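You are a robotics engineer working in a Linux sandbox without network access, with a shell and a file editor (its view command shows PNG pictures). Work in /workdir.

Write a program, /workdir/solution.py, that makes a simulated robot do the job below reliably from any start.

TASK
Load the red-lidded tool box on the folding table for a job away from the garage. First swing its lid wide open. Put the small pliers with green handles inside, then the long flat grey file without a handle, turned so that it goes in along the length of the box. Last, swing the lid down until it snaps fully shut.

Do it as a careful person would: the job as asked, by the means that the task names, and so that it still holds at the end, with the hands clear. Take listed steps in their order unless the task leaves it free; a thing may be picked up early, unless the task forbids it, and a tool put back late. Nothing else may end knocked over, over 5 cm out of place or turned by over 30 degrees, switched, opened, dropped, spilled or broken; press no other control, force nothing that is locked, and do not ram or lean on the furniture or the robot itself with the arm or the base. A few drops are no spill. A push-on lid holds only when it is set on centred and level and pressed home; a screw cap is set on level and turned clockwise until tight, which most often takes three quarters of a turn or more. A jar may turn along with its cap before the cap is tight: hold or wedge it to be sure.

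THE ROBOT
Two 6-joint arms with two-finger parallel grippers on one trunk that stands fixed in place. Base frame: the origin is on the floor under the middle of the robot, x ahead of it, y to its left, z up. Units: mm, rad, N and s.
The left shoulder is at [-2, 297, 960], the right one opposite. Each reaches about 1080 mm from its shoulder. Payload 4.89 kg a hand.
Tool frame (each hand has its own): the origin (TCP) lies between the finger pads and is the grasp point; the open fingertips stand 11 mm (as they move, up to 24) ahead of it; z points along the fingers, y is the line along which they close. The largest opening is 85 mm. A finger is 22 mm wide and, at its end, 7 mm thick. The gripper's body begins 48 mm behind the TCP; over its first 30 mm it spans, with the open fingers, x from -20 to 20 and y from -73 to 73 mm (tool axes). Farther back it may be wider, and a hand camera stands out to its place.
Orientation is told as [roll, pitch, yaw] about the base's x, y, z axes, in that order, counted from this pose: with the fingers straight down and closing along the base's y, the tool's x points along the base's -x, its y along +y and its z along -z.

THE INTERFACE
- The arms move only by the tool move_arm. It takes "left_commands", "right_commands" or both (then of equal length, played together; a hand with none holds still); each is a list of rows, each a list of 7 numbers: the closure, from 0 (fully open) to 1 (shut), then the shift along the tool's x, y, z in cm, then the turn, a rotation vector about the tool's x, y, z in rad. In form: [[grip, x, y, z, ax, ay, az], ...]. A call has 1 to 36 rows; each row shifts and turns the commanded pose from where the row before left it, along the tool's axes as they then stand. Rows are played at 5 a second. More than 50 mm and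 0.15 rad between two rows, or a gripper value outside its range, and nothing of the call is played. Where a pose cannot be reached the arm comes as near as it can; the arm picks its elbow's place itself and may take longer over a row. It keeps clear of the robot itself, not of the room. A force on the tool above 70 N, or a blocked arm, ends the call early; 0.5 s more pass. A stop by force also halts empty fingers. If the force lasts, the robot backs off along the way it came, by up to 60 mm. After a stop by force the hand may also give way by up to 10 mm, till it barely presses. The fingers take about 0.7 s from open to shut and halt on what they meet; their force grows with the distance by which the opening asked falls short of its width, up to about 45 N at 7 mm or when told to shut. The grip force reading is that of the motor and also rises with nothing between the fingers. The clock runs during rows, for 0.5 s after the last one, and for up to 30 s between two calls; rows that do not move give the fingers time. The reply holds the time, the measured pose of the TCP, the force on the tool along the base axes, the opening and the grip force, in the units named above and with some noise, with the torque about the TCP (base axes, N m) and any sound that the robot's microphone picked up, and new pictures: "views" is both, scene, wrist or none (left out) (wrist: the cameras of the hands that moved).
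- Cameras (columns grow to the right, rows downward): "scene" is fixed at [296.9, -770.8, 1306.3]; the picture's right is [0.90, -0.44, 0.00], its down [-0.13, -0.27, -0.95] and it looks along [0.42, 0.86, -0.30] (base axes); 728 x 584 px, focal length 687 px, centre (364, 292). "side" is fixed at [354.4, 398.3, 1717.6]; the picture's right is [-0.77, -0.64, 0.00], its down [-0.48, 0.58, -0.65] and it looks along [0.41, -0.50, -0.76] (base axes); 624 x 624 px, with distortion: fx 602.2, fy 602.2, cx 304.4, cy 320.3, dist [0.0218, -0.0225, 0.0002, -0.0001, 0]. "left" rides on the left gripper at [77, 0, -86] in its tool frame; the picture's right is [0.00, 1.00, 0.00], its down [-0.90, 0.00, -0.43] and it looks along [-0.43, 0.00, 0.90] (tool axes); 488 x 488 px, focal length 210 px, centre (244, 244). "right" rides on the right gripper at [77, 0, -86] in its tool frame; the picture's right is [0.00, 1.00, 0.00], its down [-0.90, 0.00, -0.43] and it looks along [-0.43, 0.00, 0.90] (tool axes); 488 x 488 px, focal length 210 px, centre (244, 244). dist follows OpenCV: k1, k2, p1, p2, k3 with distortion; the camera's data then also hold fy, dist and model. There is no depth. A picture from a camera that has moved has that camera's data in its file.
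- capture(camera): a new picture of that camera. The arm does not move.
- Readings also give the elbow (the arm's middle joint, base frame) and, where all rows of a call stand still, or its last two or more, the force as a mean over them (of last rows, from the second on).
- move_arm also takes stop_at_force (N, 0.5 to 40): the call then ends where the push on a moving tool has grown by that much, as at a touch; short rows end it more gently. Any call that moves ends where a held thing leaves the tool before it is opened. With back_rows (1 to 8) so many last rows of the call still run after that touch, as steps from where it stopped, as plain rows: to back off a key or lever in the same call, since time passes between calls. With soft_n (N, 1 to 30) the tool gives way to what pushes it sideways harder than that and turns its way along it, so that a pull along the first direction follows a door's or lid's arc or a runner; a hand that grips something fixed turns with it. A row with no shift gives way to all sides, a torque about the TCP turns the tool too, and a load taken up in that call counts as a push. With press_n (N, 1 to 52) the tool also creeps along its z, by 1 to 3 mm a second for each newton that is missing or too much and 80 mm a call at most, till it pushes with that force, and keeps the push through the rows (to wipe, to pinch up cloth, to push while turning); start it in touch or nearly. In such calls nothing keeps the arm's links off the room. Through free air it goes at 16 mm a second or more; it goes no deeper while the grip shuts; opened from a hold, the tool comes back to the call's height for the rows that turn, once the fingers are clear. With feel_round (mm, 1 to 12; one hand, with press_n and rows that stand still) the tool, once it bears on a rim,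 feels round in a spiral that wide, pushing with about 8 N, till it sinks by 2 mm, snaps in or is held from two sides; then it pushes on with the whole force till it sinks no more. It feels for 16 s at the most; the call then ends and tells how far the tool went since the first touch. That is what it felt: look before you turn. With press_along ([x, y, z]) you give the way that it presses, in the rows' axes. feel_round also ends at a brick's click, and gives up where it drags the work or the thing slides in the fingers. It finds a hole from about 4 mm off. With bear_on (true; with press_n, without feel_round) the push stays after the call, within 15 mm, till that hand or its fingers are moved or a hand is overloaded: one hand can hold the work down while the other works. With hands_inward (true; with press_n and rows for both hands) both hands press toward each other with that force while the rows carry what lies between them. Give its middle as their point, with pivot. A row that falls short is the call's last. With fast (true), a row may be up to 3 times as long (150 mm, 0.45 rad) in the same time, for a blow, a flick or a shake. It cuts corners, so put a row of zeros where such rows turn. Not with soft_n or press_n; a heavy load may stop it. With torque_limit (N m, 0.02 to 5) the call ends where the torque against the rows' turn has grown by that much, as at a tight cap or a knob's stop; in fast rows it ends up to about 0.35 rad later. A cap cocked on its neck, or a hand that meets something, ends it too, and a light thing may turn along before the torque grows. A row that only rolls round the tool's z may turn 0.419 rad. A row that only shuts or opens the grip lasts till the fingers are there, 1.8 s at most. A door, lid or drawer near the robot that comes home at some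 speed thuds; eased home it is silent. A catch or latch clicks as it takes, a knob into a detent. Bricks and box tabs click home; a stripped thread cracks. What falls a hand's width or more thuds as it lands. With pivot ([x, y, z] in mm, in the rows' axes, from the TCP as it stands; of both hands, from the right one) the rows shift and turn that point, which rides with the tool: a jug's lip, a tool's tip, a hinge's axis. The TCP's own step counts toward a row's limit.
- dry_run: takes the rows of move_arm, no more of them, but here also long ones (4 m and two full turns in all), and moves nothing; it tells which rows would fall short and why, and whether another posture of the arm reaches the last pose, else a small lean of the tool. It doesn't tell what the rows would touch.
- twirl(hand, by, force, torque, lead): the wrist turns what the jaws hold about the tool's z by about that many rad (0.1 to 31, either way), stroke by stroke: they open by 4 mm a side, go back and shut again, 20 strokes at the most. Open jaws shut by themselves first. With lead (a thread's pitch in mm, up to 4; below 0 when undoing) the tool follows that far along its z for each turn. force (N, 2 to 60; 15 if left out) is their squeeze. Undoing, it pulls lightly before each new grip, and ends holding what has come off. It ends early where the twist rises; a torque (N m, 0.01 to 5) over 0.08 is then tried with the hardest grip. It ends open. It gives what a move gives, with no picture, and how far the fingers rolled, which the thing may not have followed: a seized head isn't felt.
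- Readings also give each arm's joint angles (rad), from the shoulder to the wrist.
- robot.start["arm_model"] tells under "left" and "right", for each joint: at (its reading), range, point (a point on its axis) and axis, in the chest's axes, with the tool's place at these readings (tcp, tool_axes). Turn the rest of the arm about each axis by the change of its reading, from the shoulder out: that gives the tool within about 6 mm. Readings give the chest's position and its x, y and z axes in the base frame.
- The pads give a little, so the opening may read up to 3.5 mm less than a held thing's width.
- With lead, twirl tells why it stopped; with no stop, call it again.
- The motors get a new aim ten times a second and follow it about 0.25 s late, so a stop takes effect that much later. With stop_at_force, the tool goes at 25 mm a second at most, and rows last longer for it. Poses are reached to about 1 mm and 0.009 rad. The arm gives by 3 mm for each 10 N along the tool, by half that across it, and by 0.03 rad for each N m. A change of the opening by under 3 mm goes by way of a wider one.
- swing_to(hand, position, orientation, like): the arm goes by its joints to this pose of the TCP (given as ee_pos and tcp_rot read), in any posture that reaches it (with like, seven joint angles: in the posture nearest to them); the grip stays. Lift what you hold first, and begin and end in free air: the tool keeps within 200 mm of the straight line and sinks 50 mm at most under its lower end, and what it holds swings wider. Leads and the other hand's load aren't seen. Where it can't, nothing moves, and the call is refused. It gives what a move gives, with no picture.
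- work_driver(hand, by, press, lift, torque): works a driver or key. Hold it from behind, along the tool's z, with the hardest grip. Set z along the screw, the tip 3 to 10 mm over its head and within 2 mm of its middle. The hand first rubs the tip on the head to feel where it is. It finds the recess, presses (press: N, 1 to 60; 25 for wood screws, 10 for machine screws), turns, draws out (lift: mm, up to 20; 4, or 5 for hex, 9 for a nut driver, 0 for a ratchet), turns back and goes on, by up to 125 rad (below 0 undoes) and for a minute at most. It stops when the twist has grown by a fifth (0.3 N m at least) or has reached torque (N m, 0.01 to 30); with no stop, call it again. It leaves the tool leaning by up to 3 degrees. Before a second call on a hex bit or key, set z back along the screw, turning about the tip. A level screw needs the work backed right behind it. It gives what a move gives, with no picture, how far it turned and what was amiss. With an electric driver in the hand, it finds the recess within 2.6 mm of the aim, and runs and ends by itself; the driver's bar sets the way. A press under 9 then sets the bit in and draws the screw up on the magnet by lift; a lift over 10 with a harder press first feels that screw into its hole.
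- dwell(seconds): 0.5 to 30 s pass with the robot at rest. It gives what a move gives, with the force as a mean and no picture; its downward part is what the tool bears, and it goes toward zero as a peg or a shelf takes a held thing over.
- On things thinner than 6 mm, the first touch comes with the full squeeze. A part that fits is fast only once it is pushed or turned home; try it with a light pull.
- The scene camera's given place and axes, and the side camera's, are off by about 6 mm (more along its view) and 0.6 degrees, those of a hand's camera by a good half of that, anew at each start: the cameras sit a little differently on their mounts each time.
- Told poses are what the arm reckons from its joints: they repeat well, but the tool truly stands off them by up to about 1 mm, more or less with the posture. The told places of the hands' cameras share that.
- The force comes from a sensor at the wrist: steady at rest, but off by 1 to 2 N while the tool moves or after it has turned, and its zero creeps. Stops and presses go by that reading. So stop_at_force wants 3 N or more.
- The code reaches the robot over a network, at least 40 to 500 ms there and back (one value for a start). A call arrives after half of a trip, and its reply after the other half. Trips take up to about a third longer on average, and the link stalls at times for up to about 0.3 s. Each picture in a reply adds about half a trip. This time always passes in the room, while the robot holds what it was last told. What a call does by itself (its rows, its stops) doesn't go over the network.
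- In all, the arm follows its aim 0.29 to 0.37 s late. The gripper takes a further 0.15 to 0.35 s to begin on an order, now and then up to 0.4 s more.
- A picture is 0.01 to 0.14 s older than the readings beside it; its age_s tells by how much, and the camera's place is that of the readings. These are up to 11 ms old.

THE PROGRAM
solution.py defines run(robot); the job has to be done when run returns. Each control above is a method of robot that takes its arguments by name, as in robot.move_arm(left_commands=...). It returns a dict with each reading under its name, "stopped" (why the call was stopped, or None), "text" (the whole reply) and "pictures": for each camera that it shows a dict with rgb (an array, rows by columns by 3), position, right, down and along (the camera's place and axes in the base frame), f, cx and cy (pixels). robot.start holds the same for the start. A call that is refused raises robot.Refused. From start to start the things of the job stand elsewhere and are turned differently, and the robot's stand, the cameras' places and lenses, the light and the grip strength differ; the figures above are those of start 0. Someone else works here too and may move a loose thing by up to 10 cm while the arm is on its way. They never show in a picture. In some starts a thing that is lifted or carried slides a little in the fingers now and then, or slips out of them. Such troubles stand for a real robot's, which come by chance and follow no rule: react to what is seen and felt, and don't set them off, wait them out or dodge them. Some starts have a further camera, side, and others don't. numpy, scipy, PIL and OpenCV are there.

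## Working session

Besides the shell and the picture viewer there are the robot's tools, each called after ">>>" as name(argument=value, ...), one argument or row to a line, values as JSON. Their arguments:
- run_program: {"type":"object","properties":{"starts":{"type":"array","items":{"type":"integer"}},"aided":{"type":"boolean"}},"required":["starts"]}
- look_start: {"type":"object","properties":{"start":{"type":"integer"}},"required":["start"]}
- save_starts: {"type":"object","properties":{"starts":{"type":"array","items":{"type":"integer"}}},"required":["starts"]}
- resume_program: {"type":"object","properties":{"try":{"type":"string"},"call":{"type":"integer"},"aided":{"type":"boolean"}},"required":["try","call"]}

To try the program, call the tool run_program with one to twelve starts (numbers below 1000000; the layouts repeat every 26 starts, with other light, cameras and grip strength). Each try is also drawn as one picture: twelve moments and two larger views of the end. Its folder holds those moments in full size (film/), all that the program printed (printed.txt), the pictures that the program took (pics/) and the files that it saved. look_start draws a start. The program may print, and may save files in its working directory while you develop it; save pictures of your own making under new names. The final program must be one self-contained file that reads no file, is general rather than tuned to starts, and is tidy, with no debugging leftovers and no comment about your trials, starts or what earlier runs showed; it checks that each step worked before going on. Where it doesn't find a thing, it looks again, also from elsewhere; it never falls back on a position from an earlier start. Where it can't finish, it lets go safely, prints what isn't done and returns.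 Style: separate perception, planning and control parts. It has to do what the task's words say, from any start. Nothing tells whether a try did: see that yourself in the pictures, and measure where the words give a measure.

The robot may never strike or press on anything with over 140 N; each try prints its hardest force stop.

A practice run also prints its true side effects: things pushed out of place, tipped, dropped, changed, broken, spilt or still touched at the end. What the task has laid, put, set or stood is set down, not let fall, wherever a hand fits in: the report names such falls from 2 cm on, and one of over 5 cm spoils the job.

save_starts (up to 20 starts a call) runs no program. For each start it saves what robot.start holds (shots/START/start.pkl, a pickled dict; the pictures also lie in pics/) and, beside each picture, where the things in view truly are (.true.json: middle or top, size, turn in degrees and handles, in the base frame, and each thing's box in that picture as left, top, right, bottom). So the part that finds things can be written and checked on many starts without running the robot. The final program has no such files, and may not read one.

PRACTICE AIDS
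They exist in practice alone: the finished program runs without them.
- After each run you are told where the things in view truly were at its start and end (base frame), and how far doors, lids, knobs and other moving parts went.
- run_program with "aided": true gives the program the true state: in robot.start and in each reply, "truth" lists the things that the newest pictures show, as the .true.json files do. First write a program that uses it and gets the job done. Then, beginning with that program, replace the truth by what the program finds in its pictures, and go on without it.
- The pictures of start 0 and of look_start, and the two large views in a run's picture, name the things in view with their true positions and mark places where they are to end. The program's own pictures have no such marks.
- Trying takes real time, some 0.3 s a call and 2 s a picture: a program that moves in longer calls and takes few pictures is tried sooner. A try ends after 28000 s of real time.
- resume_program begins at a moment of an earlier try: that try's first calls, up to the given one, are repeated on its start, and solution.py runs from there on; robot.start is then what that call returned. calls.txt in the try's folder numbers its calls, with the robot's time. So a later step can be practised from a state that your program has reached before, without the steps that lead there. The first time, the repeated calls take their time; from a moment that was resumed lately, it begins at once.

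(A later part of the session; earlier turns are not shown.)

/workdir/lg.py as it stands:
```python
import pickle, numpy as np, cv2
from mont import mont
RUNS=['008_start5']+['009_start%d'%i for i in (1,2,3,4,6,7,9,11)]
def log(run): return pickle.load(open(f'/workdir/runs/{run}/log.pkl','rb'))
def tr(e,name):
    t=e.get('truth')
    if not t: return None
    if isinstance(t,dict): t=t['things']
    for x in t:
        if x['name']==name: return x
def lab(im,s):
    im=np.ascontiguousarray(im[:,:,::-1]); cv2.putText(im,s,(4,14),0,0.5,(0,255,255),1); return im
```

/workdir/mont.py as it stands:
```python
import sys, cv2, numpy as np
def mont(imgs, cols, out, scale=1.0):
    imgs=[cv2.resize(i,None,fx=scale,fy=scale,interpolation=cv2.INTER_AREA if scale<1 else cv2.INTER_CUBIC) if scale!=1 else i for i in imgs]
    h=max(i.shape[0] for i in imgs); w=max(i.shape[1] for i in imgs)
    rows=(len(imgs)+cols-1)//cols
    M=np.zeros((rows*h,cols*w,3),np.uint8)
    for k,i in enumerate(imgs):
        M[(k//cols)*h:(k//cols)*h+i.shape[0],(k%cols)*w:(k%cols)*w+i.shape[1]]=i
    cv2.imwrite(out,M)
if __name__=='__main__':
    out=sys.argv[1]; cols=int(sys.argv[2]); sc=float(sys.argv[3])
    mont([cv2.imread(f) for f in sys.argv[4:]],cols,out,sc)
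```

```bash
cd /workdir && cat src/3_planning.py src/4_control.py
```

```text
# ======================================================================================
# Planning
# ======================================================================================

CARRY_HEIGHT = Box.RIM + 36.0
LEAST_CLEARANCE = 4.0
GOOD_CLEARANCE = 12.0
MOST_HEADING = 135.0
SEARCH_SPOTS = ((-140.0, 220.0), (-180.0, 0.0), (-140.0, -220.0), (-60.0, 380.0), (0.0, 0.0))


def rotation_vector(matrix):
    return Rotation.from_matrix(matrix).as_rotvec()


def path(start, poses, step, turn_step):
    """Poses in small steps along straight lines. The heading never swings through the back."""
    steps = [start]
    for goal in poses:
        last = steps[-1]
        lean = about("z", -last.heading) @ last.axes
        tilt = rotation_vector(lean.T @ about("z", -goal.heading) @ goal.axes)
        shift, swing = goal.position - last.position, goal.heading - last.heading
        count = max(np.linalg.norm(shift) / step, (np.linalg.norm(tilt) + abs(np.radians(swing))) / turn_step, 1.0)
        steps += [Pose(last.position + share * shift, about("z", last.heading + share * swing) @ lean @ turn(share * tilt))
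                  for share in np.linspace(0.0, 1.0, int(np.ceil(count)) + 1)[1:]]
    return steps


def viewpoint(box, spot, pitch=0.0):
    """A pose to look from, at a spot in the box's frame."""
    return Pose(box.frame.to_base(spot), tool_axes(box.yaw, pitch))


def viewpoint_over(box, point):
    """A pose that looks down on a point from in front of the open lid."""
    x, y, _ = box.frame.to_local(point)
    return viewpoint(box, (min(x - 20.0, -60.0), y, 265.0))


def tab_grip(box, angle):
    """The pose that pinches the lid's tab by its ends: level at first, then tipping with the lid."""
    axes = tool_axes(box.yaw, 90.0 - max(angle - 60.0, 0.0))
    tab = replace(box, lid=angle).lid_frame.to_base(Box.TAB)
    return Pose(tab - axes @ (7.8, 0.0, tip_reach(Box.TAB_WIDTH) - 2.8), axes)


def lid_angles(start, goal):
    """The angles through which the lid is swung, in finer steps near its catch."""
    angles = np.r_[0.0, 0.5, 1.0, 2.0, 4.0, np.arange(6.0, Box.LID_STOP, 4.0)]
    passed = angles[(angles - start) * (angles - goal) < 0.0]
    return [*(passed if goal > start else passed[::-1]), goal]


def standing_pose(point, opening, heading, pitch=0.0, roll=0.0):
    """The pose of a hand that stands on its fingertips, to either side of a point."""
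    axes = tool_axes(heading, pitch, roll)
    rise = (opening / 2.0 + 7.0) * abs(np.sin(np.radians(roll)))
    return Pose(point + rise * UP - axes @ (11.0 * np.sign(pitch), 0.0, tip_reach(opening)), axes)


def hover_over(pose):
    """A standing pose drawn back till the fingertips are above the box's rim."""
    return pose.backed(CARRY_HEIGHT / -pose.axes[2, 2])


def approach_clearance(box, pose, opening):
    """How near the hand comes to the box on its way down to a standing pose outside it."""
    return box.clearance(np.concatenate([pose.backed(back).to_base(hand_shell(opening))
                                         for back in (0.0, 25.0, 50.0, 80.0, 110.0, 140.0)]), False)


def footprints(pose, tool):
    """Points that the fingertips sweep as they come down round a tool and close."""
    aside = between(tool.WIDTH / 2.0 + 3.0, tool.OPENING / 2.0 + 8.0, 2.0)
    return pose.to_base(grid(between(-12.0, 12.0, 3.0), np.r_[-aside, aside], [tip_reach(tool.OPENING)]))


def crowding(clearance):
    return max(GOOD_CLEARANCE - clearance, 0.0) / 4.0


@dataclass(frozen=True)
class Grasp:
    hold: Hold
    pose: Pose
    cost: float

    def is_like(self, other):
        return (np.linalg.norm(self.pose.position - other.pose.position) < 8.0
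                and abs(self.pose.heading - other.pose.heading) < 20.0)

    def offset_to(self, tool):
        """The sideways shift and the turn from this grasp's hold to the nearest hold of a tool."""
        hold = min(tool.holds(), key=lambda other: np.linalg.norm(other.point - self.hold.point))
        across = about("z", hold.direction)[:, 1]
        return across * (across @ (hold.point - self.hold.point)), wrap(2.0 * (hold.direction - self.hold.direction)) / 2.0


def plan_grasps(tool, box, clutter, failed=(), clearance=LEAST_CLEARANCE):
    """The ways to grasp a tool on the table that keep the hand off the box, the best first."""
    grasps = []
    for hold, flip, (pitch, roll) in itertools.product(tool.holds(), (0.0, 180.0), tool.LEANS):
        heading = wrap(hold.direction + flip)
        pose = standing_pose(hold.point, tool.OPENING, heading, pitch, roll)
        room = approach_clearance(box, pose, tool.OPENING) if abs(heading) < MOST_HEADING else -1.0
        if room >= clearance:
            grasp = Grasp(hold, pose, hold.cost + abs(pitch) / 12.0 + abs(roll) / 4.0 + abs(heading) / 300.0
                          + crowding(room) + 8.0 * clutter.at(footprints(pose, tool)))
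            grasps.append(replace(grasp, cost=grasp.cost + 1.5 * sum(map(grasp.is_like, failed))))
    return sorted(grasps, key=lambda grasp: grasp.cost)


def plan_drag(tool, box, clutter):
    """Where to press on a tool that is too near the box, and the shift that frees it; or None."""
    away = box.outward(tool.middle)
    presses = []
    for hold, side, pitch in itertools.product(tool.holds(), (-90.0, 90.0), (20.0, 30.0)):
        pose = standing_pose(hold.point + tool.THICKNESS * UP, tool.STRADDLE, wrap(hold.direction + side), pitch)
        room = approach_clearance(box, pose, tool.STRADDLE)
        if room >= LEAST_CLEARANCE and abs(pose.heading) < MOST_HEADING:
            presses.append((hold.cost + pitch / 20.0 + crowding(room), pose))
    shifts = []
    for slant in (0.0, -40.0, 40.0):
        for distance in np.arange(10.0, 91.0, 5.0):
            moved = tool.shifted(distance * about("z", slant) @ away)
            if plan_grasps(moved, box, clutter, clearance=GOOD_CLEARANCE - 2.0):
                shifts.append((distance / 30.0 + 8.0 * clutter.at(moved.body), moved.middle - tool.middle))
                break
    if not presses or not shifts:
        return None
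    return tuple(min(options, key=lambda option: option[0])[1] for options in (presses, shifts))


@dataclass(frozen=True)
class Placement:
    """A tool laid in the box, and the pose of the hand that holds it there."""
    tool: Tool
    pose: Pose
    cost: float


def plan_placements(tool, grasp, box, contents):
    """The ways to lay a grasped tool along the box's floor, clear of its contents, the best first."""
    taken = cKDTree(np.concatenate([other.body[:, :2] for other in contents])) if contents else None
    placements = []
    for yaw, y in itertools.product((box.yaw - 90.0, box.yaw + 90.0), np.arange(-120.0, 121.0, 15.0)):
        spin = about("z", yaw - tool.yaw)
        options = []
        for x in np.arange(-36.0, 37.0, 4.0):
            spot = box.frame.to_base([x, y, box.FLOOR])
            pose = Pose(spot + spin @ (grasp.pose.position - grasp.hold.point), spin @ grasp.pose.axes)
            origin = spot + spin @ (tool.frame.position - grasp.hold.point)
            laid = replace(tool, x=origin[0], y=origin[1], level=origin[2], yaw=yaw)
            if abs(pose.heading) > MOST_HEADING or box.clearance(laid.body, True) < GOOD_CLEARANCE:
                continue
            room = box.clearance(pose.to_base(hand_shell(tool.OPENING)), True)
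            if room < LEAST_CLEARANCE:
                continue
            if taken is None:  # The first tool goes to one side and leaves the other free.
                gap = abs(box.frame.to_local(laid.middle)[0]) / 3.0
            else:
                gap = taken.query(np.concatenate([laid.body, footprints(pose, tool)])[:, :2])[0].min()
            travel = np.linalg.norm(spot - grasp.hold.point) / 150.0 + abs(pose.heading - grasp.pose.heading) / 60.0
            options.append(Placement(laid, pose, travel + crowding(room) + crowding(gap)))
        placements += sorted(options, key=lambda option: option.cost)[:1]
    return sorted(placements, key=lambda placement: placement.cost)


def plan_carry(tool, grasp, placement, box):
    """The poses from a grasp up past the box's wall and across to above a placement."""
    top = hover_over(grasp.pose)
    rise = top.position - grasp.pose.position
    room = min(box.clearance(tool.body + share * rise, False) for share in np.linspace(0.3, 0.8, 6))
    top = top.shifted(np.clip(1.5 * (GOOD_CLEARANCE + 3.0 - room), 0.0, 40.0) * box.outward(tool.middle))
    over_box = placement.pose.shifted((CARRY_HEIGHT - box.FLOOR) * UP)
    return [grasp.pose.backed(20.0), top, Pose((top.position + over_box.position) / 2.0, over_box.axes), over_box]


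# ======================================================================================
# Control
# ======================================================================================

class Setback(Exception):
    """A step did not come off."""


class Hand:
    """An arm with its gripper and camera. Both hands share one record of the newest readings."""
    MOST_ROWS = 36
    TURN_STEP = 0.13
    FREE_STEP, LOADED_STEP, TOUCH_STEP = 40.0, 25.0, 3.0
    GUARD_FORCE = 7.0

    def __init__(self, robot, readings, side):
        self.robot, self.readings, self.side = robot, readings, side
        self.mount = Mount()
        self.closure = 0.0
        self.heard_click = False
        self.shoulder = np.array(readings["arm_model"][side]["point"][0][:2])
        self.rest = Pose(np.array([380.0, 380.0 * np.sign(self.shoulder[1]), 1250.0]), tool_axes())

    @property
    def pose(self):
        axes = Rotation.from_euler("xyz", self.readings[f"{self.side}_tcp_rot"]).as_matrix() @ tool_axes()
        return Pose(np.array(self.readings[f"{self.side}_ee_pos"], float), axes)

    @property
    def opening(self):
        return self.readings[f"{self.side}_opening"]

    def is_at(self, pose, within):
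        return (np.linalg.norm(self.pose.position - pose.position) < within
                and np.linalg.norm(rotation_vector(self.pose.axes.T @ pose.axes)) < within / 150.0)

    def grips(self, width):
        return self.closure > 1.0 - width / FULL_OPENING and abs(self.opening - width) < 3.0

    def rows(self, poses, step, turn_step=TURN_STEP):
        steps = path(self.pose, poses, step, turn_step)
        return [[self.closure, *(last.to_local(goal.position) / 10.0).tolist(),
                 *rotation_vector(last.axes.T @ goal.axes).tolist()] for last, goal in zip(steps, steps[1:])]

    def still_rows(self, count):
        return [[self.closure] + [0.0] * 6] * count

    def play(self, rows, **options):
        """Play rows, and tell whether the hand met something on the way."""
        for first in range(0, len(rows), self.MOST_ROWS):
            commands = {f"{self.side}_commands": rows[first:first + self.MOST_ROWS]}
            reply = self.robot.move_arm(**commands, views="none", **options)
            self.readings.update(reply)
            self.heard_click |= "click" in reply["text"]
            if reply["stopped"] and "held thing left" in reply["stopped"]:
                raise Setback(f"what the {self.side} hand held has left its fingers")
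            if reply["stopped"]:
                return True
        return False

    def can_reach(self, *poses):
        reply = self.robot.dry_run(**{f"{self.side}_commands": self.rows(poses, 150.0, 0.8)})
        return "would fall short" not in reply["text"]

    def move(self, *poses, opening=None, step=FREE_STEP, **options):
        """Go through poses where nothing should be in the way."""
        if opening is not None:
            self.closure = 1.0 - opening / FULL_OPENING
        for way in (poses, poses[-1:]):
            if self.play(self.rows(way, step) + self.still_rows(1), **options):
                raise Setback(f"the {self.side} hand met something on its way")
            if self.is_at(poses[-1], 6.0):
                return
        raise Setback(f"the {self.side} hand did not get where it should")

    def creep(self, pose):
        """Go to a pose close by other things, slowly and ready to stop."""
        self.move(pose, step=10.0, stop_at_force=self.GUARD_FORCE)

    def touch(self, pose, force):
        """Go toward a pose, and tell whether the hand met something with that force."""
        return self.play(self.rows([pose], self.TOUCH_STEP), stop_at_force=force)

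    def drag(self, shift, force):
        """Slide by a level shift, pressing down all the way."""
        down = (self.pose.axes.T @ -UP).tolist()
        self.play(self.rows([self.pose.shifted(shift)], 4.0) + self.still_rows(1), press_n=force, press_along=down)

    def set_opening(self, opening):
        self.closure = 1.0 - opening / FULL_OPENING
        self.play(self.still_rows(4))

    def view(self, picture):
        view = View(picture, self.mount, self.pose, self.opening)
        if self.opening > FULL_OPENING - 1.0:
            self.mount.calibrate(view)
        return view

    def look(self):
        return self.view(self.robot.capture(camera=self.side)["pictures"][self.side])

    def look_from(self, pose):
        self.move(pose, opening=FULL_OPENING)
        return self.look()

    def park(self):
        if not self.is_at(self.rest, 20.0):
            self.move(self.rest)
```

```bash
cd /workdir && cat src/5_job.py; cat spy.py; cat rp.py
```

```text
# ======================================================================================
# The job
# ======================================================================================

class Job:
    """The steps of the job. Each one checks its result, and may be run again after a setback."""
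    STAND_OFF = 80.0
    LOOKOUTS = (Pose(np.array([450.0, -150.0, 1280.0]), tool_axes(0.0, 20.0)),
                Pose(np.array([450.0, -350.0, 1280.0]), tool_axes(-35.0, 25.0)),
                Pose(np.array([480.0, 0.0, 1280.0]), tool_axes(35.0, 25.0)))

    def __init__(self, robot):
        readings = dict(robot.start)
        self.hands = {side: Hand(robot, readings, side) for side in ("left", "right")}
        self.lid_hand = self.hands["right"]
        self.first_views = [self.hands[name].view(picture) if name in self.hands else View(picture)
                            for name, picture in robot.start["pictures"].items()]
        self.box = None
        self.last_seen = {}
        self.lifted = set()
        self.contents = {}
        self.failed_grasps = []
        self.falls_short = {}

    def use(self, hand):
        """That hand, with the other one out of its way."""
        for other in self.hands.values():
            if other is not hand:
                other.park()
        return hand

    # ---- the box -----------------------------------------------------------------------

    def locate_box(self):
        hand, views = self.use(self.lid_hand), list(self.first_views)
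        box = find_box(views)
        for lookout in self.LOOKOUTS:
            if box is None:
                views.append(hand.look_from(lookout))
                box = find_box(views)
        if box is not None:
            above = hand.look_from(viewpoint(box, (-170.0, 0.0, 400.0)))
            box = find_box(views + [above])
        if box is not None:
            aslant = hand.look_from(viewpoint(box, (-200.0, 0.0, 250.0), 45.0))
            box, agreement = fit_box([above, aslant], box, (15, 15, 15, 5, 0.01))
        if box is not None and agreement > 0.55:
            close = hand.look_from(tab_grip(box, 0.0).backed(self.STAND_OFF))
            box, agreement = fit_box([close], box, (4, 4, 4, 1, 0.001))
        if box is None or agreement < 0.7:
            self.first_views = []
            raise Setback("the box is not to be seen clearly")
        self.box = replace(box, lid=0.0)
        for kind in FINDERS:
            tool = find_tool(kind, above, box, False, box.frame.position, 450.0, SURE)
            if tool is not None:
                self.last_seen[kind] = tool.middle

    def check_box(self, pose, tolerance):
        """Look at the box from a pose, and follow it where it has moved by more than the tolerance."""
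        seen = measure_box(self.use(self.lid_hand).look_from(pose), self.box)
        if seen is None:
            raise Setback("the box is not to be seen clearly")
        kept = replace(self.box, lid=seen.lid)
        self.box = seen if seen.distance_from(kept) > tolerance else kept

    def check_from_afar(self):
        self.check_box(viewpoint(self.box, (-130.0, 0.0, 400.0), 45.0), 15.0)

    def check_from_tab(self):
        self.check_box(tab_grip(self.box, self.box.lid).backed(self.STAND_OFF), 0.0)

    def swing_lid(self, goal):
        """Pinch the lid's tab, swing it to an angle, let go and stand off."""
        hand = self.lid_hand
        self.check_from_tab()
        hand.move(tab_grip(self.box, self.box.lid).backed(self.STAND_OFF / 2.0))
        try:
            hand.creep(tab_grip(self.box, self.box.lid))
            hand.set_opening(Box.TAB_WIDTH - 15.0)
            for angles in np.array_split(lid_angles(self.box.lid, goal), 3):
                if not hand.grips(Box.TAB_WIDTH):
                    raise Setback("the fingers do not hold the lid's tab")
                if len(angles):
                    hand.move(*(tab_grip(self.box, angle) for angle in angles), step=20.0)
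        finally:
            hand.set_opening(FULL_OPENING)
            hand.move(hand.pose.backed(self.STAND_OFF))

    def open_lid(self):
        if not self.lid_hand.is_at(tab_grip(self.box, 0.0).backed(self.STAND_OFF), 10.0):
            self.check_from_afar()
        if self.box.lid < Box.LID_STOP:
            self.swing_lid(Box.LID_STOP - 3.0)
            self.box = replace(self.box, lid=Box.LID_STOP)
            self.check_from_tab()
        if self.box.lid < Box.LID_STOP:
            raise Setback(f"the lid stands at {self.box.lid:.0f} degrees")

    def shut_lid(self):
        hand = self.lid_hand
        self.check_from_afar()
        hand.heard_click = False
        if self.box.lid > 5.0:
            self.swing_lid(-0.5)
            self.box = replace(self.box, lid=0.0)
        if not hand.heard_click:
            self.press_lid()
        self.check_from_tab()
        if self.box.lid > (1.5 if hand.heard_click else 0.6):
            raise Setback("the lid has not snapped shut")

    def press_lid(self):
        """Press on the front of a lid that rests on its catch."""
        hand, aslant = self.lid_hand, viewpoint(self.box, (-200.0, 0.0, 250.0), 45.0)
        top = self.box.lid_frame.to_base(Box.LID_MIDDLE + (-75.0, 0.0, Box.LID_HALF[2]))
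        pose = standing_pose(top, 0.0, self.box.yaw)
        hand.move(aslant, pose.backed(50.0), opening=0.0)
        hand.touch(pose.backed(-20.0), 20.0)
        hand.move(pose.backed(50.0), aslant)

    # ---- the tools ---------------------------------------------------------------------

    def hand_for(self, kind, point):
        """The hand that needs to stretch least to bring a tool from a point into the box."""
        leeway = Box.HALF[1] - 20.0 - kind(0.0, 0.0, 0.0, 0.0).half_length
        goal = self.box.frame.to_base([0.0, np.clip(self.box.frame.to_local(point)[1], -leeway, leeway), 0.0])
        return min(self.hands.values(), key=lambda hand: (
            hand is self.falls_short.get(kind), max(np.linalg.norm(end[:2] - hand.shoulder) for end in (point, goal))))

    def search(self, kind, hand=None):
        """Look down from one place after another till a tool is seen, from above if on the table."""
        spots = [self.box.frame.to_base([*spot, 0.0]) for spot in SEARCH_SPOTS]
        if kind in self.last_seen:
            spots.insert(0, self.last_seen[kind])
        for _ in range(2 * len(SEARCH_SPOTS)):
            if not spots:
                break
            spot = spots.pop(0)
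            hand, pose = self.use(self.hand_for(kind, spot)), viewpoint_over(self.box, spot)
            if not hand.can_reach(pose):
                continue
            view = hand.look_from(pose)
            tool = find_tool(kind, view, self.box, False, spot, 300.0, SURE)
            if tool is None and kind in self.lifted:
                tool = find_tool(kind, view, self.box, True, self.box.frame.position, 180.0, LIKELY)
            if tool is None:
                continue
            self.last_seen[kind] = tool.middle
            if self.box.holds(tool.middle) or np.linalg.norm((tool.middle - spot)[:2]) < 80.0:
                return hand, view, tool
            spots.insert(0, tool.middle)
        raise Setback(f"no {kind.NAME} to be seen")

    def stow(self, kind):
        """Bring a tool into the box, and see that it lies there."""
        if self.box.lid < Box.LID_STOP:
            self.open_lid()
        for _ in range(4):
            hand, view, tool = self.search(kind)
            if self.box.holds(tool.middle):
                self.contents[kind] = tool
                return
            clutter = Clutter(view, self.box, tool)
            grasps = plan_grasps(tool, self.box, clutter, self.failed_grasps)
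            if grasps:
                self.transfer(hand, tool, *self.choose_way(hand, tool, grasps))
            else:
                self.drag_clear(hand, tool, clutter)
        raise Setback(f"still no {kind.NAME} in the box")

    def choose_way(self, hand, tool, grasps):
        """The best grasp and placement that the hand can reach."""
        for grasp in grasps[:6]:
            if hand.can_reach(hover_over(grasp.pose), grasp.pose):
                for placement in plan_placements(tool, grasp, self.box, list(self.contents.values()))[:4]:
                    way = plan_carry(tool, grasp, placement, self.box)
                    if hand.can_reach(hover_over(grasp.pose), grasp.pose, *way, placement.pose):
                        return grasp, placement
        self.falls_short[type(tool)] = hand
        raise Setback(f"the {hand.side} hand cannot bring the {tool.NAME} to the box")

    def come_down(self, hand, tool, pose, opening):
        """Bring the fingers just above a tool, and give the tool as it is seen from there."""
        hand.creep(pose.backed(24.0))
        seen = find_tool(type(tool), hand.look(), self.box, False, tool.middle, 110.0, LIKELY)
        if seen is not None:
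            self.last_seen[type(tool)] = seen.middle
        if seen is None or np.linalg.norm(seen.middle - tool.middle) > 14.0:
            raise Setback(f"no {tool.NAME} under the hand any more")
        return seen

    def drag_clear(self, hand, tool, clutter):
        """Draw a tool away from the box's wall with the fingertips, till the hand fits round it."""
        plan = plan_drag(tool, self.box, clutter)
        if plan is None:
            raise Setback(f"no way to get at the {tool.NAME}")
        press, shift = plan
        hand.move(hover_over(press), opening=tool.STRADDLE)
        try:
            hand.creep(press.backed(15.0))
            if hand.touch(press.backed(-3.0), 5.0) and hand.pose.position[2] > press.position[2] - 3.0:
                hand.drag(shift, 8.0)
                self.last_seen[type(tool)] = tool.middle + shift
        finally:
            hand.move(hover_over(hand.pose), step=hand.LOADED_STEP)

    def transfer(self, hand, tool, grasp, placement):
        """Pick a tool up from the table and lay it down in the box."""
        way = plan_carry(tool, grasp, placement, self.box)
        hand.move(hover_over(grasp.pose), opening=tool.OPENING)
        try:
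            self.take(hand, tool, grasp)
            self.lifted.add(type(tool))
            self.carry(hand, tool, grasp, way, placement)
        finally:
            self.last_seen[type(tool)] = hand.pose.position if hand.closure == 1.0 else self.last_seen[type(tool)]
            hand.set_opening(tool.WIDTH + 9.0)
            hand.move(way[-1] if self.box.holds(hand.pose.position) else hover_over(grasp.pose), step=hand.LOADED_STEP)

    def take(self, hand, tool, grasp):
        """Come down round a tool till the fingertips touch the table, and close on it."""
        self.failed_grasps.append(grasp)
        shift, twist = grasp.offset_to(self.come_down(hand, tool, grasp.pose, tool.OPENING))
        if np.linalg.norm(shift) > 7.0 or abs(twist) > 8.0:
            raise Setback(f"the {tool.NAME} moved")
        pose = grasp.pose.shifted(shift)
        hand.move(pose.backed(16.0))
        if not hand.touch(pose.backed(-6.0), 5.0):
            raise Setback("the fingertips did not meet the table")
        hand.move(hand.pose.shifted(1.5 * UP))
        hand.set_opening(0.0)
        if not hand.grips(tool.WIDTH):
            raise Setback(f"the fingers closed to {hand.opening:.0f} mm, so not on the {tool.NAME}")
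        self.failed_grasps.pop()

    def carry(self, hand, tool, grasp, way, placement):
        """Carry a held tool to its place. Where that fails, and it is still held, put it back."""
        try:
            hand.move(way[0], step=8.0)
            hand.move(*way[1:], step=hand.LOADED_STEP)
            self.set_down(hand, tool, placement.pose)
        except Setback:
            if hand.grips(tool.WIDTH):
                hand.move(*(way[:0:-1] if self.box.holds(hand.pose.position) else way[1:2]), step=hand.LOADED_STEP)
                self.set_down(hand, tool, grasp.pose)
            raise

    def set_down(self, hand, tool, pose):
        """Lower a held tool till it bears. One that hangs askew is pressed flat."""
        if not hand.grips(tool.WIDTH):
            raise Setback(f"the hand no longer holds the {tool.NAME}")
        hand.play(hand.rows([pose.shifted(20.0 * UP)], 10.0), stop_at_force=hand.GUARD_FORCE)
        for force in (4.0, 9.0):
            hand.touch(pose.shifted(-6.0 * UP), force)
            height = hand.pose.position[2] - pose.position[2]
            if height < 4.0:
                return
        if height > 18.0:
            raise Setback(f"something is in the way of the {tool.NAME}")


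def attempt(robot, name, step, tries):
    """Run a step till it comes off, and tell whether it did."""
    for _ in range(tries):
        try:
            step()
            return True
        except (Setback, robot.Refused) as trouble:
            print(f"Trying to {name}: {trouble}.")
    return False


def run(robot):
    job = Job(robot)
    steps = [("find the box", job.locate_box, 3),
             ("open the lid", job.open_lid, 4),
             ("put in the pliers", lambda: job.stow(Pliers), 7),
             ("put in the file", lambda: job.stow(File), 7),
             ("shut the lid", job.shut_lid, 4)]
    left_undone = [name for name, _, _ in itertools.dropwhile(lambda step: attempt(robot, *step), steps)]
    for hand in job.hands.values():
        attempt(robot, f"park the {hand.side} hand", hand.park, 2)
    print("Not done: " + ", ".join(left_undone) + "." if left_undone else "The box is loaded and shut.")


_run = run
def run(robot):
    import pickle, traceback, sys
    calls = []
    out = open('log.txt', 'w')
    class Spy:
        start = robot.start
        Refused = robot.Refused
        def __getattr__(self, name):
            def call(**kw):
                who = '/'.join(f.name for f in traceback.extract_stack()[:-1] if f.name not in ('run', 'attempt', '<lambda>', '<module>', 'play', 'call', '_run_module_as_main', '_run_code', 'move', 'look'))[-70:]
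                try:
                    r = getattr(robot, name)(**kw)
                except robot.Refused as e:
                    calls.append((name, kw, 'REFUSED ' + str(e))); print(len(calls), who, 'REFUSED', e, file=out); raise
                calls.append((name, kw, dict(r)))
                side = next((k[:-9] for k in kw if k.endswith('_commands')), None)
                if name == 'move_arm':
                    print(len(calls), who, f"t={r['clock']} {side[0]} n={len(kw[side+'_commands'])} p={r[side+'_ee_pos']} F={r[side+'_force']} o={r[side+'_opening']}", (r['stopped'] or '')[:90], [l for l in r['text'].split('\n') if 'heard' in l] or '', file=out)
                else:
                    print(len(calls), who, name, r['text'][:200].replace('\n', ' | ') if name == 'dry_run' else '', file=out)
                return r
            return call
    global find_tool, measure_box
    np.set_printoptions(suppress=True, precision=1)
    def truth(name):
        t = calls[-1][2].get('truth')
        t = t['things'] if isinstance(t, dict) else t
        return next((x for x in t or [] if x['name'] == name), None)
    def find_tool(kind, view, box, inside, near, radius, least):
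        tool, q = FINDERS[kind](view, box, inside, near, radius)
        t = truth('small pliers' if kind is Pliers else 'flat file')
        err = ''
        if t and tool:
            d = (tool.frame.position - t['centre']) @ about('z', t['yaw']) - ((-40, -4.5, 0) if kind is Pliers else (-25, 0, 0))
            err = f"err {d[:2]} {wrap(2 * (tool.yaw - t['yaw'])) / 2:.1f}"
        print(f"   SEE {kind.NAME} in={inside} q={q:.2f}/{least}", tool and (tool.middle[:2], round(tool.yaw)), err, file=out)
        return tool if q > least else None
    _measure = measure_box
    def measure_box(view, last):
        b = _measure(view, last)
        t, l = truth('tool box'), truth('tool box lid')
        err = ''
        if b and t and l:
            T = Box((t['centre'][0] + l['pivot'][0] - 105.5) / 2, (t['centre'][1] + l['pivot'][1]) / 2, 740, t['yaw'] + 90, l['now'])
            tab = lambda x: x.lid_frame.to_base(Box.TAB)
            err = f"err {b.numbers - T.numbers} tab {tab(b) - tab(T)} | old {(last.numbers - T.numbers)[:4]} tab {tab(replace(last, lid=T.lid)) - tab(T)}"
        print('   BOX', b and b.numbers, err, file=out)
        return b
    try:
        _run(Spy())
    finally:
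        out.close()
        pickle.dump((dict(robot.start), calls), open('calls.pkl', 'wb'))
"""replay helpers"""
import pickle, sys, numpy as np, cv2
import sol
from sol import *
from mont import mont
from lg import lab
np.set_printoptions(suppress=True,linewidth=200,precision=1)
def load(run): return pickle.load(open(f'/workdir/runs/{run}/calls.pkl','rb'))
def tp(r,side): return Pose(np.array(r[side+'_ee_pos'],float),Rotation.from_euler('xyz',r[side+'_tcp_rot']).as_matrix()@np.diag([-1.,1,-1]))
def views(run):
    """{call number: View}; 0 -> dict of start views"""
    start,calls=load(run); M={'left':Mount(),'right':Mount()}; R=dict(start); V={}
    def mk(side,pic):
        v=View(pic,M[side],tp(R,side),R[side+'_opening']); v.side=side
        if v.opening>84: M[side].calibrate(v)
        return v
    V[0]={n:(mk(n,p) if n in M else View(p)) for n,p in start['pictures'].items()}
    who=[l.split()[1] for l in open(f'/workdir/runs/{run}/log.txt') if l[0].isdigit()]
    for i,(name,kw,r) in enumerate(calls,1):
        if isinstance(r,str): continue
        if name=='move_arm': R.update(r)
        if name=='capture':
            V[i]=mk(kw['camera'],r['pictures'][kw['camera']]); V[i].who=who[i-1]
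    return V
def draw(v,pts,im=None,col=(0,255,0)):
    im=np.ascontiguousarray(v.picture['rgb'][...,:3]).copy() if im is None else im
    for p in v.project(pts[v.depth(pts)>5]):
        if np.abs(p).max()<2000: im[int(np.clip(round(p[1]),0,im.shape[0]-1)),int(np.clip(round(p[0]),0,im.shape[1]-1))]=col
    return im
def tracepts(v,b):
    t=lid_trace(v,b); im=v.picture['rgb'][...,:3].copy()
    if t:
        for p in t.locate(b.numbers): cv2.circle(im,(int(round(p[0])),int(round(p[1]))),1,(0,255,0),-1)
    return im
```

```bash
cd /workdir && cat t12.py; cat t10.py; ls runs; cat runs/011_start31/log.txt | cut -c1-230
```

```text
from rp import *
import sol
orig=sol.pull_to_edges
ims=[]
for run in sys.argv[1:]:
    start,calls=load(run); M={'left':Mount(),'right':Mount()}; R=dict(start); out={'left':'','right':''}
    def mk(side,pic):
        v=View(pic,M[side],tp(R,side),R[side+'_opening'])
        if v.opening>84:
            ag=[]
            def spy(*a): r=orig(*a); ag.append(r); return r
            sol.pull_to_edges=spy; M[side].calibrate(v); sol.pull_to_edges=orig
            if out[side].count('|')<4: out[side]+=f"{ag[-1][1]:.2f} {ag[-1][0]*[1,1,1,1e3,1e3,1e3]}|"
        return v
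    for n,p in start['pictures'].items():
        if n in M: mk(n,p)
    first=True
    for i,(name,kw,r) in enumerate(calls,1):
        if name=='move_arm': R.update(r)
        if name=='capture':
            v=mk(kw['camera'],r['pictures'][kw['camera']])
            if 20<v.opening<24 and first:
                first=False; box=Box(0,0,740,0,105); pl,q=find_pliers(v,box,False,v.tool.position,100)
                h,t=v.opening/2,tip_reach(v.opening)
                im=cv2.resize(v.picture['rgb'][150:350,170:330,:3],None,fx=3,fy=3,interpolation=cv2.INTER_CUBIC)
                pts=v.tool.to_base(np.concatenate([grid(between(-11,11,3),(-h,h),[t]),grid([-11],(-h,h),between(t-30,t,4))]))
                hp=pl.on_handles(*grid(between(29,105,4),(-6,6),[0]).T[:2],pl.spread).reshape(-1,2)
                for P,c in ((pts,(255,255,0)),(pl.frame.to_base(np.c_[hp,np.full(len(hp),7)]),(255,0,0))):
                    for p in (v.project(P)-(170,150)+.5)*3-.5: cv2.circle(im,(int(round(p[0])),int(round(p[1]))),1,c,-1)
                ims.append(lab(im,run+kw['camera']))
    print(run); print(' L',out['left']); print(' R',out['right'])
mont(ims,3,'v/a.png')
from t3 import *
import sys
np.set_printoptions(suppress=True,linewidth=200,precision=1)
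class NoClutter:
    def at(self,p): return 0.0
for i in range(int(sys.argv[1]),int(sys.argv[2])):
    s,T=shot(i); tb=tbox(T['tool box'],T['tool box lid']); box=Box(*tb[:4],105.)
    t=T['small pliers']; c=np.array(t['centre']); j=c+about('z',t['yaw'])@[-40,-4.5,0]
    pl=Pliers(j[0],j[1],740,t['yaw'],0)
    t=T['flat file']; c=np.array(t['centre'])+about('z',t['yaw'])@[-25,0,0]; fl=File(c[0],c[1],740,t['yaw'])
    cont=[]; line=f'{i} box{tb[:2]} '
    for tool_ in (pl,fl):
        t0=time.time(); g=plan_grasps(tool_,box,NoClutter())
        if not g:
            d=plan_drag(tool_,box,NoClutter()); line+=f' DRAG {d and d[1]} {d and round(d[0].heading)}'
            tool_=tool_.shifted(d[1]); g=plan_grasps(tool_,box,NoClutter())
        p=plan_placements(tool_,g[0],box,cont); cont.append(p[0].tool); w=plan_carry(tool_,g[0],p[0],box)
        line+=f" {tool_.NAME} at{box.frame.to_local(g[0].hold.point)[:2]} h{g[0].pose.heading:.0f} c{g[0].cost:.1f} -> {box.frame.to_local(p[0].pose.position)} h{p[0].pose.heading:.0f} c{p[0].cost:.1f} sh{(w[1].position-g[0].pose.position)[:2]} {time.time()-t0:.1f}s|"
    print(line)
003_start0
004_start0
005_start0
006_start0
007_start0
008_start5
009_start1
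009_start11
009_start2
009_start3
009_start4
009_start6
009_start7
009_start9
010_start26
010_start31
011_start27
011_start28
011_start31
011_start33
011_start37
011_start41
1 locate_box/use/park t=2.1 l n=6 p=[379.6, 380.5, 1249.8] F=[-0.4, -0.8, 0.0] o=85.2  
2 locate_box/look_from t=6.8 r n=9 p=[656.9, -49.0, 1141.0] F=[0.2, 0.7, -0.1] o=85.2  
3 locate_box/look_from capture 
4 locate_box/look_from t=10.5 r n=8 p=[628.0, -49.6, 989.8] F=[1.1, 1.1, 1.7] o=85.2  
5 locate_box/look_from capture 
6 locate_box/look_from t=13.3 r n=8 p=[623.9, -50.6, 878.2] F=[0.8, 3.2, 2.8] o=85.2  
7 locate_box/look_from capture 
   SEE pliers in=False q=0.88/0.6 (array([722. , 230.1]), 113) err [ 5.4 -1.9] -0.3
   SEE file in=False q=0.77/0.6 (array([678. ,  27.1]), 83) err [-3.4  0.6] 0.4
8 open_lid/swing_lid/check_from_tab/check_box/look_from t=18.3 r n=2 p=[621.3, -50.7, 877.6] F=[0.2, 2.6, 3.0] o=85.2  
9 open_lid/swing_lid/check_from_tab/check_box/look_from capture 
   BOX [824.3 -50.3 739.6  -0.2  -0.1] err [-0.4  2.2 -0.4 -0.2 -0.1] tab [-0.4  2.6 -0.7] | old [-0.5  1.9 -0.4 -0.1] tab [-0.5  2.  -0.4]
10 open_lid/swing_lid t=19.9 r n=3 p=[661.3, -49.7, 877.7] F=[-0.1, 3.1, 2.8] o=85.2  
11 open_lid/swing_lid/creep t=22.5 r n=6 p=[701.4, -49.9, 876.8] F=[0.2, -0.4, 0.1] o=85.2  
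12 open_lid/swing_lid/set_opening t=24.4 r n=4 p=[701.3, -50.1, 877.7] F=[0.8, -1.3, 0.7] o=70.1  
13 open_lid/swing_lid t=27.4 r n=11 p=[718.5, -49.3, 957.9] F=[-2.3, -1.7, -1.9] o=70.1  
14 open_lid/swing_lid t=30.3 r n=11 p=[820.3, -49.7, 1068.2] F=[-2.4, -2.4, 4.7] o=70.1  
15 open_lid/swing_lid t=33.2 r n=11 p=[976.0, -50.4, 1094.1] F=[4.3, -2.1, 11.8] o=70.1  
16 open_lid/swing_lid/set_opening t=36.0 r n=4 p=[976.8, -50.0, 1094.0] F=[0.6, -1.9, -1.6] o=85.2  
17 open_lid/swing_lid t=37.5 r n=4 p=[916.6, -49.6, 1137.7] F=[0.8, -1.1, -1.4] o=85.2  
18 open_lid/swing_lid t=38.7 r n=2 p=[916.7, -49.7, 1147.1] F=[0.8, -1.2, -0.9] o=85.2  
19 open_lid/check_from_tab/check_box/look_from t=39.8 r n=2 p=[930.4, -50.9, 1142.4] F=[0.5, -1.1, -1.6] o=85.2  
20 open_lid/check_from_tab/check_box/look_from capture 
   BOX [831.2 -46.8 739.6  -0.1 105. ] err [ 1.9  3.7 -0.4 -0.1  0. ] tab [ 1.9  3.4 -0.4] | old [-4.9  0.2 -0.4 -0.2] tab [-4.9 -0.3 -0.4]
21 stow/search/use/park t=44.6 r n=18 p=[378.4, -379.6, 1248.5] F=[0.3, -2.3, -2.8] o=85.2  
22 stow/search/can_reach dry_run every row is in reach
23 stow/search/look_from t=47.8 l n=12 p=[701.6, 230.3, 1004.0] F=[-1.1, 0.5, 0.6] o=85.2  
24 stow/search/look_from capture 
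   SEE pliers in=False q=0.93/0.6 (array([723.1, 224.5]), 113) err [-0.2 -1. ] -0.0
25 stow/choose_way/can_reach dry_run every row is in reach
26 stow/choose_way/can_reach dry_run every row is in reach
27 stow/transfer t=51.9 l n=10 p=[703.3, 233.2, 923.9] F=[2.1, 1.6, 0.3] o=21.6  
28 stow/transfer/take/come_down/creep t=58.3 l n=15 p=[702.5, 233.2, 787.9] F=[-0.2, -0.5, 0.1] o=21.6  
29 stow/transfer/take/come_down capture 
   SEE pliers in=False q=0.92/0.45 (array([721.7, 226.5]), 115) err [ 2.2 -1.8] 1.5
30 stow/transfer/take t=59.8 l n=2 p=[702.6, 233.3, 779.9] F=[0.3, -0.7, -0.4] o=21.6  
31 stow/transfer/take/touch t=61.9 l n=8 p=[703.6, 231.8, 764.0] F=[-0.9, 0.6, 1.1] o=21.6 stopped in row 8 (left hand): the force on the tool changed by as much as was asked; the c 
32 stow/transfer/take t=63.0 l n=2 p=[703.5, 232.0, 765.6] F=[-0.3, 0.0, -0.2] o=21.6  
33 stow/transfer/take/set_opening t=65.0 l n=4 p=[703.4, 232.0, 765.7] F=[-0.5, -0.1, 0.0] o=12.5  
34 stow/transfer/carry t=66.5 l n=4 p=[702.7, 233.1, 783.0] F=[-0.3, -0.2, -1.6] o=12.5  
35 stow/transfer/carry t=71.0 l n=19 p=[846.5, 28.4, 923.7] F=[-0.1, 0.6, -1.7] o=12.5  
36 stow/transfer/carry/set_down t=77.2 l n=14 p=[848.2, 28.4, 787.9] F=[0.2, -0.4, -0.9] o=12.5  
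37 stow/transfer/carry/set_down/touch t=79.7 l n=9 p=[847.7, 27.5, 770.3] F=[-0.1, -0.2, 1.0] o=12.5 stopped in row 9 (left hand): the force on the tool changed by as much as was asked; the c 
38 stow/transfer/set_opening t=81.6 l n=4 p=[847.7, 27.5, 770.3] F=[0.3, -0.1, 0.4] o=21.1  
39 stow/transfer t=83.9 l n=8 p=[847.0, 28.9, 923.6] F=[-0.3, 0.8, -0.3] o=21.1  
40 stow/search/can_reach dry_run every row is in reach
41 stow/search/look_from t=87.3 l n=13 p=[771.7, 27.3, 1004.7] F=[-3.2, -1.2, -0.6] o=85.2  
42 stow/search/look_from capture 
   SEE pliers in=False q=0.00/0.6 None 
   SEE pliers in=True q=0.80/0.45 (array([863.5,  13.2]), 89) err [ 0.9 -1.4] -0.7
43 stow/search/use/park t=91.8 l n=16 p=[382.0, 382.0, 1251.6] F=[-2.9, -1.5, -0.4] o=85.2  
44 stow/search/can_reach dry_run every row is in reach
45 stow/search/look_from t=95.5 r n=15 p=[658.2, 27.5, 1004.8] F=[-0.1, -3.5, -3.2] o=85.2  
46 stow/search/look_from capture 
   SEE file in=False q=0.72/0.6 (array([677.5,  26.7]), 83) err [-2.9  0.1] 0.1
47 stow/drag_clear t=100.0 r n=5 p=[623.2, 32.7, 927.5] F=[0.4, -1.8, -1.5] o=50.4  
48 stow/drag_clear/creep t=107.2 r n=17 p=[675.4, 26.9, 781.5] F=[-0.6, -0.5, -0.3] o=50.4  
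49 stow/drag_clear/touch t=109.4 r n=7 p=[681.3, 26.8, 767.9] F=[0.1, 0.2, 1.6] o=50.4 stopped in row 7 (right hand): the force on the tool changed by as much as was asked; the  
50 stow/drag_clear/drag t=112.0 r n=9 p=[651.5, 26.4, 767.8] F=[2.9, 0.1, 7.4] o=50.9  
51 stow/drag_clear t=114.4 r n=8 p=[591.9, 32.5, 924.5] F=[-0.3, 0.7, -0.8] o=50.4  
52 stow/search/can_reach dry_run every row is in reach
53 stow/search/look_from t=116.2 r n=5 p=[628.1, 26.9, 1004.0] F=[0.3, -0.6, -0.8] o=85.2  
54 stow/search/look_from capture 
   SEE file in=False q=0.84/0.6 (array([648.6,  27.6]), 83) err [-3.8  0.1] 0.1
55 stow/choose_way/can_reach dry_run every row is in reach
56 stow/choose_way/can_reach dry_run every row is in reach
57 stow/transfer t=121.9 r n=13 p=[646.3, 13.4, 922.5] F=[2.9, -0.7, 2.2] o=38.4  
58 stow/transfer/take/come_down/creep t=128.3 r n=15 p=[647.5, 13.4, 787.0] F=[-0.1, -0.5, -0.3] o=38.4  
59 stow/transfer/take/come_down capture 
   SEE file in=False q=0.89/0.45 (array([649.1,  27.6]), 84) err [-3.8  0.6] 1.0
60 stow/transfer/take t=130.2 r n=2 p=[648.0, 13.4, 778.1] F=[0.5, -0.9, 0.1] o=38.4  
61 stow/transfer/take/touch t=132.4 r n=8 p=[646.7, 13.8, 762.6] F=[-0.3, 0.1, 0.6] o=38.9 stopped in row 8 (right hand): the force on the tool changed by as much as was asked; the  
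62 stow/transfer/take t=133.6 r n=2 p=[646.8, 13.6, 763.7] F=[0.1, 0.4, -0.4] o=38.4  
63 stow/transfer/take/set_opening t=135.7 r n=4 p=[646.7, 13.6, 764.0] F=[-0.2, 0.3, 1.5] o=24.5  
64 stow/transfer/carry t=137.2 r n=4 p=[647.7, 13.3, 782.3] F=[0.1, 0.6, -2.5] o=24.5  
65 stow/transfer/carry t=140.6 r n=15 p=[777.6, -34.1, 925.1] F=[-1.4, 0.9, 1.2] o=0.0 stopped in row 15 (right hand): the held thing left the tool; the commanded pose is now th 
66 stow/transfer/set_opening t=142.6 r n=4 p=[777.2, -34.8, 922.5] F=[-0.4, -0.5, -0.7] o=34.1  
67 stow/transfer t=143.9 r n=3 p=[811.0, -47.1, 922.3] F=[-1.3, 0.0, -0.2] o=34.1  
68 stow/search/can_reach dry_run every row is in reach
69 stow/search/look_from t=147.5 r n=14 p=[757.4, -33.7, 1004.3] F=[-3.9, 0.4, -3.2] o=84.7  
70 stow/search/look_from capture 
   SEE file in=False q=0.39/0.6 (array([590.9,  79.8]), 93) err [ -89.  -173.5] 7.0
   SEE file in=True q=0.50/0.45 (array([ 888.6, -215.6]), -1) err [185.  144.2] -86.6
71 shut_lid/check_from_afar/check_box/look_from t=152.6 r n=8 p=[700.7, -45.8, 1139.3] F=[-2.4, 2.6, -2.1] o=84.7  
72 shut_lid/check_from_afar/check_box/look_from capture 
   BOX [833.6 -47.1 739.6  -0.5 105. ] err [ 5.3  2.9 -0.4 -0.5  0. ] tab [ 5.3  1.3 -0.4] | old [ 2.9  3.2 -0.4 -0.1] tab [ 2.9  2.9 -0.4]
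73 shut_lid/swing_lid/check_from_tab/check_box/look_from t=155.2 r n=7 p=[936.9, -46.8, 1141.8] F=[-3.4, 2.1, -1.1] o=84.7  
74 shut_lid/swing_lid/check_from_tab/check_box/look_from capture 
   BOX [831.4 -46.3 739.6  -0.1 105. ] err [ 3.1  3.7 -0.4 -0.1  0. ] tab [ 3.1  3.5 -0.4] | old [ 2.9  3.2 -0.4 -0.1] tab [ 2.9  2.9 -0.4]
75 shut_lid/swing_lid t=156.8 r n=2 p=[965.3, -46.6, 1114.1] F=[-3.3, 2.1, -1.1] o=84.7  
76 shut_lid/swing_lid/creep t=159.3 r n=6 p=[993.5, -46.4, 1086.0] F=[0.8, 0.1, 0.1] o=84.7  
77 shut_lid/swing_lid/set_opening t=161.3 r n=4 p=[994.1, -47.1, 1086.7] F=[-0.1, -3.7, 1.9] o=70.1  
78 shut_lid/swing_lid t=164.4 r n=12 p=[825.7, -47.2, 1066.5] F=[-1.0, -4.4, 5.3] o=70.1  
79 shut_lid/swing_lid t=167.3 r n=11 p=[725.3, -45.0, 956.5] F=[-4.0, -1.2, 1.3] o=70.1  
80 shut_lid/swing_lid t=170.3 r n=11 p=[709.3, -45.5, 880.6] F=[1.6, -0.3, 9.9] o=70.1  ['heard: click']
81 shut_lid/swing_lid/set_opening t=173.1 r n=4 p=[709.4, -45.5, 880.6] F=[0.2, 0.4, 1.8] o=85.2  
82 shut_lid/swing_lid t=174.4 r n=3 p=[630.0, -46.2, 876.1] F=[0.5, 1.4, 1.0] o=85.2  
83 shut_lid/check_from_tab/check_box/look_from t=175.5 r n=2 p=[628.3, -45.2, 878.1] F=[-0.2, 1.1, 1.5] o=85.2  
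84 shut_lid/check_from_tab/check_box/look_from capture 
   BOX [829.8 -43.5 739.6   0.4  -0.1] err [-0.9  2.  -0.4  0.4 -0.1] tab [-0.9  1.1 -0.8] | old [ 0.6 -0.8 -0.4 -0.1] tab [ 0.6 -0.6 -0.4]
85 park t=179.5 r n=15 p=[379.1, -378.3, 1251.4] F=[-0.5, -0.5, -2.5] o=85.2  
```

```bash
cd /workdir && ls runs/011_start31 runs/011_start31/film; cat runs/011_start31/printed.txt; for r in runs/011_start*; do echo $r; cat $r/printed.txt; done; cat runs/011_start31/*.txt | tail -5 | cut -c1-200
```

```text
runs/011_start31:
calls.pkl
calls.txt
film
film.png
log.txt
pics
printed.txt
solution.py

runs/011_start31/film:
00_0s.png
01_13s.png
02_30s.png
03_45s.png
04_58s.png
05_77s.png
06_92s.png
07_114s.png
08_128s.png
09_144s.png
10_170s.png
11_180s.png
Trying to put in the file: what the right hand held has left its fingers.
The box is loaded and shut.
runs/011_start27
Trying to put in the pliers: the fingers closed to 0 mm, so not on the pliers.
The box is loaded and shut.
runs/011_start28
The box is loaded and shut.
runs/011_start31
Trying to put in the file: what the right hand held has left its fingers.
The box is loaded and shut.
runs/011_start33
Trying to put in the file: no file under the hand any more.
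The box is loaded and shut.
runs/011_start37
Trying to put in the file: no file under the hand any more.
The box is loaded and shut.
runs/011_start41
Trying to find the box: the right hand did not get where it should.
Trying to find the box: the right hand did not get where it should.
Trying to find the box: the right hand did not get where it should.
Not done: find the box, open the lid, put in the pliers, put in the file, shut the lid.
84 shut_lid/check_from_tab/check_box/look_from capture 
   BOX [829.8 -43.5 739.6   0.4  -0.1] err [-0.9  2.  -0.4  0.4 -0.1] tab [-0.9  1.1 -0.8] | old [ 0.6 -0.8 -0.4 -0.1] tab [ 0.6 -0.6 -0.4]
85 park t=179.5 r n=15 p=[379.1, -378.3, 1251.4] F=[-0.5, -0.5, -2.5] o=85.2  
Trying to put in the file: what the right hand held has left its fingers.
The box is loaded and shut.
```

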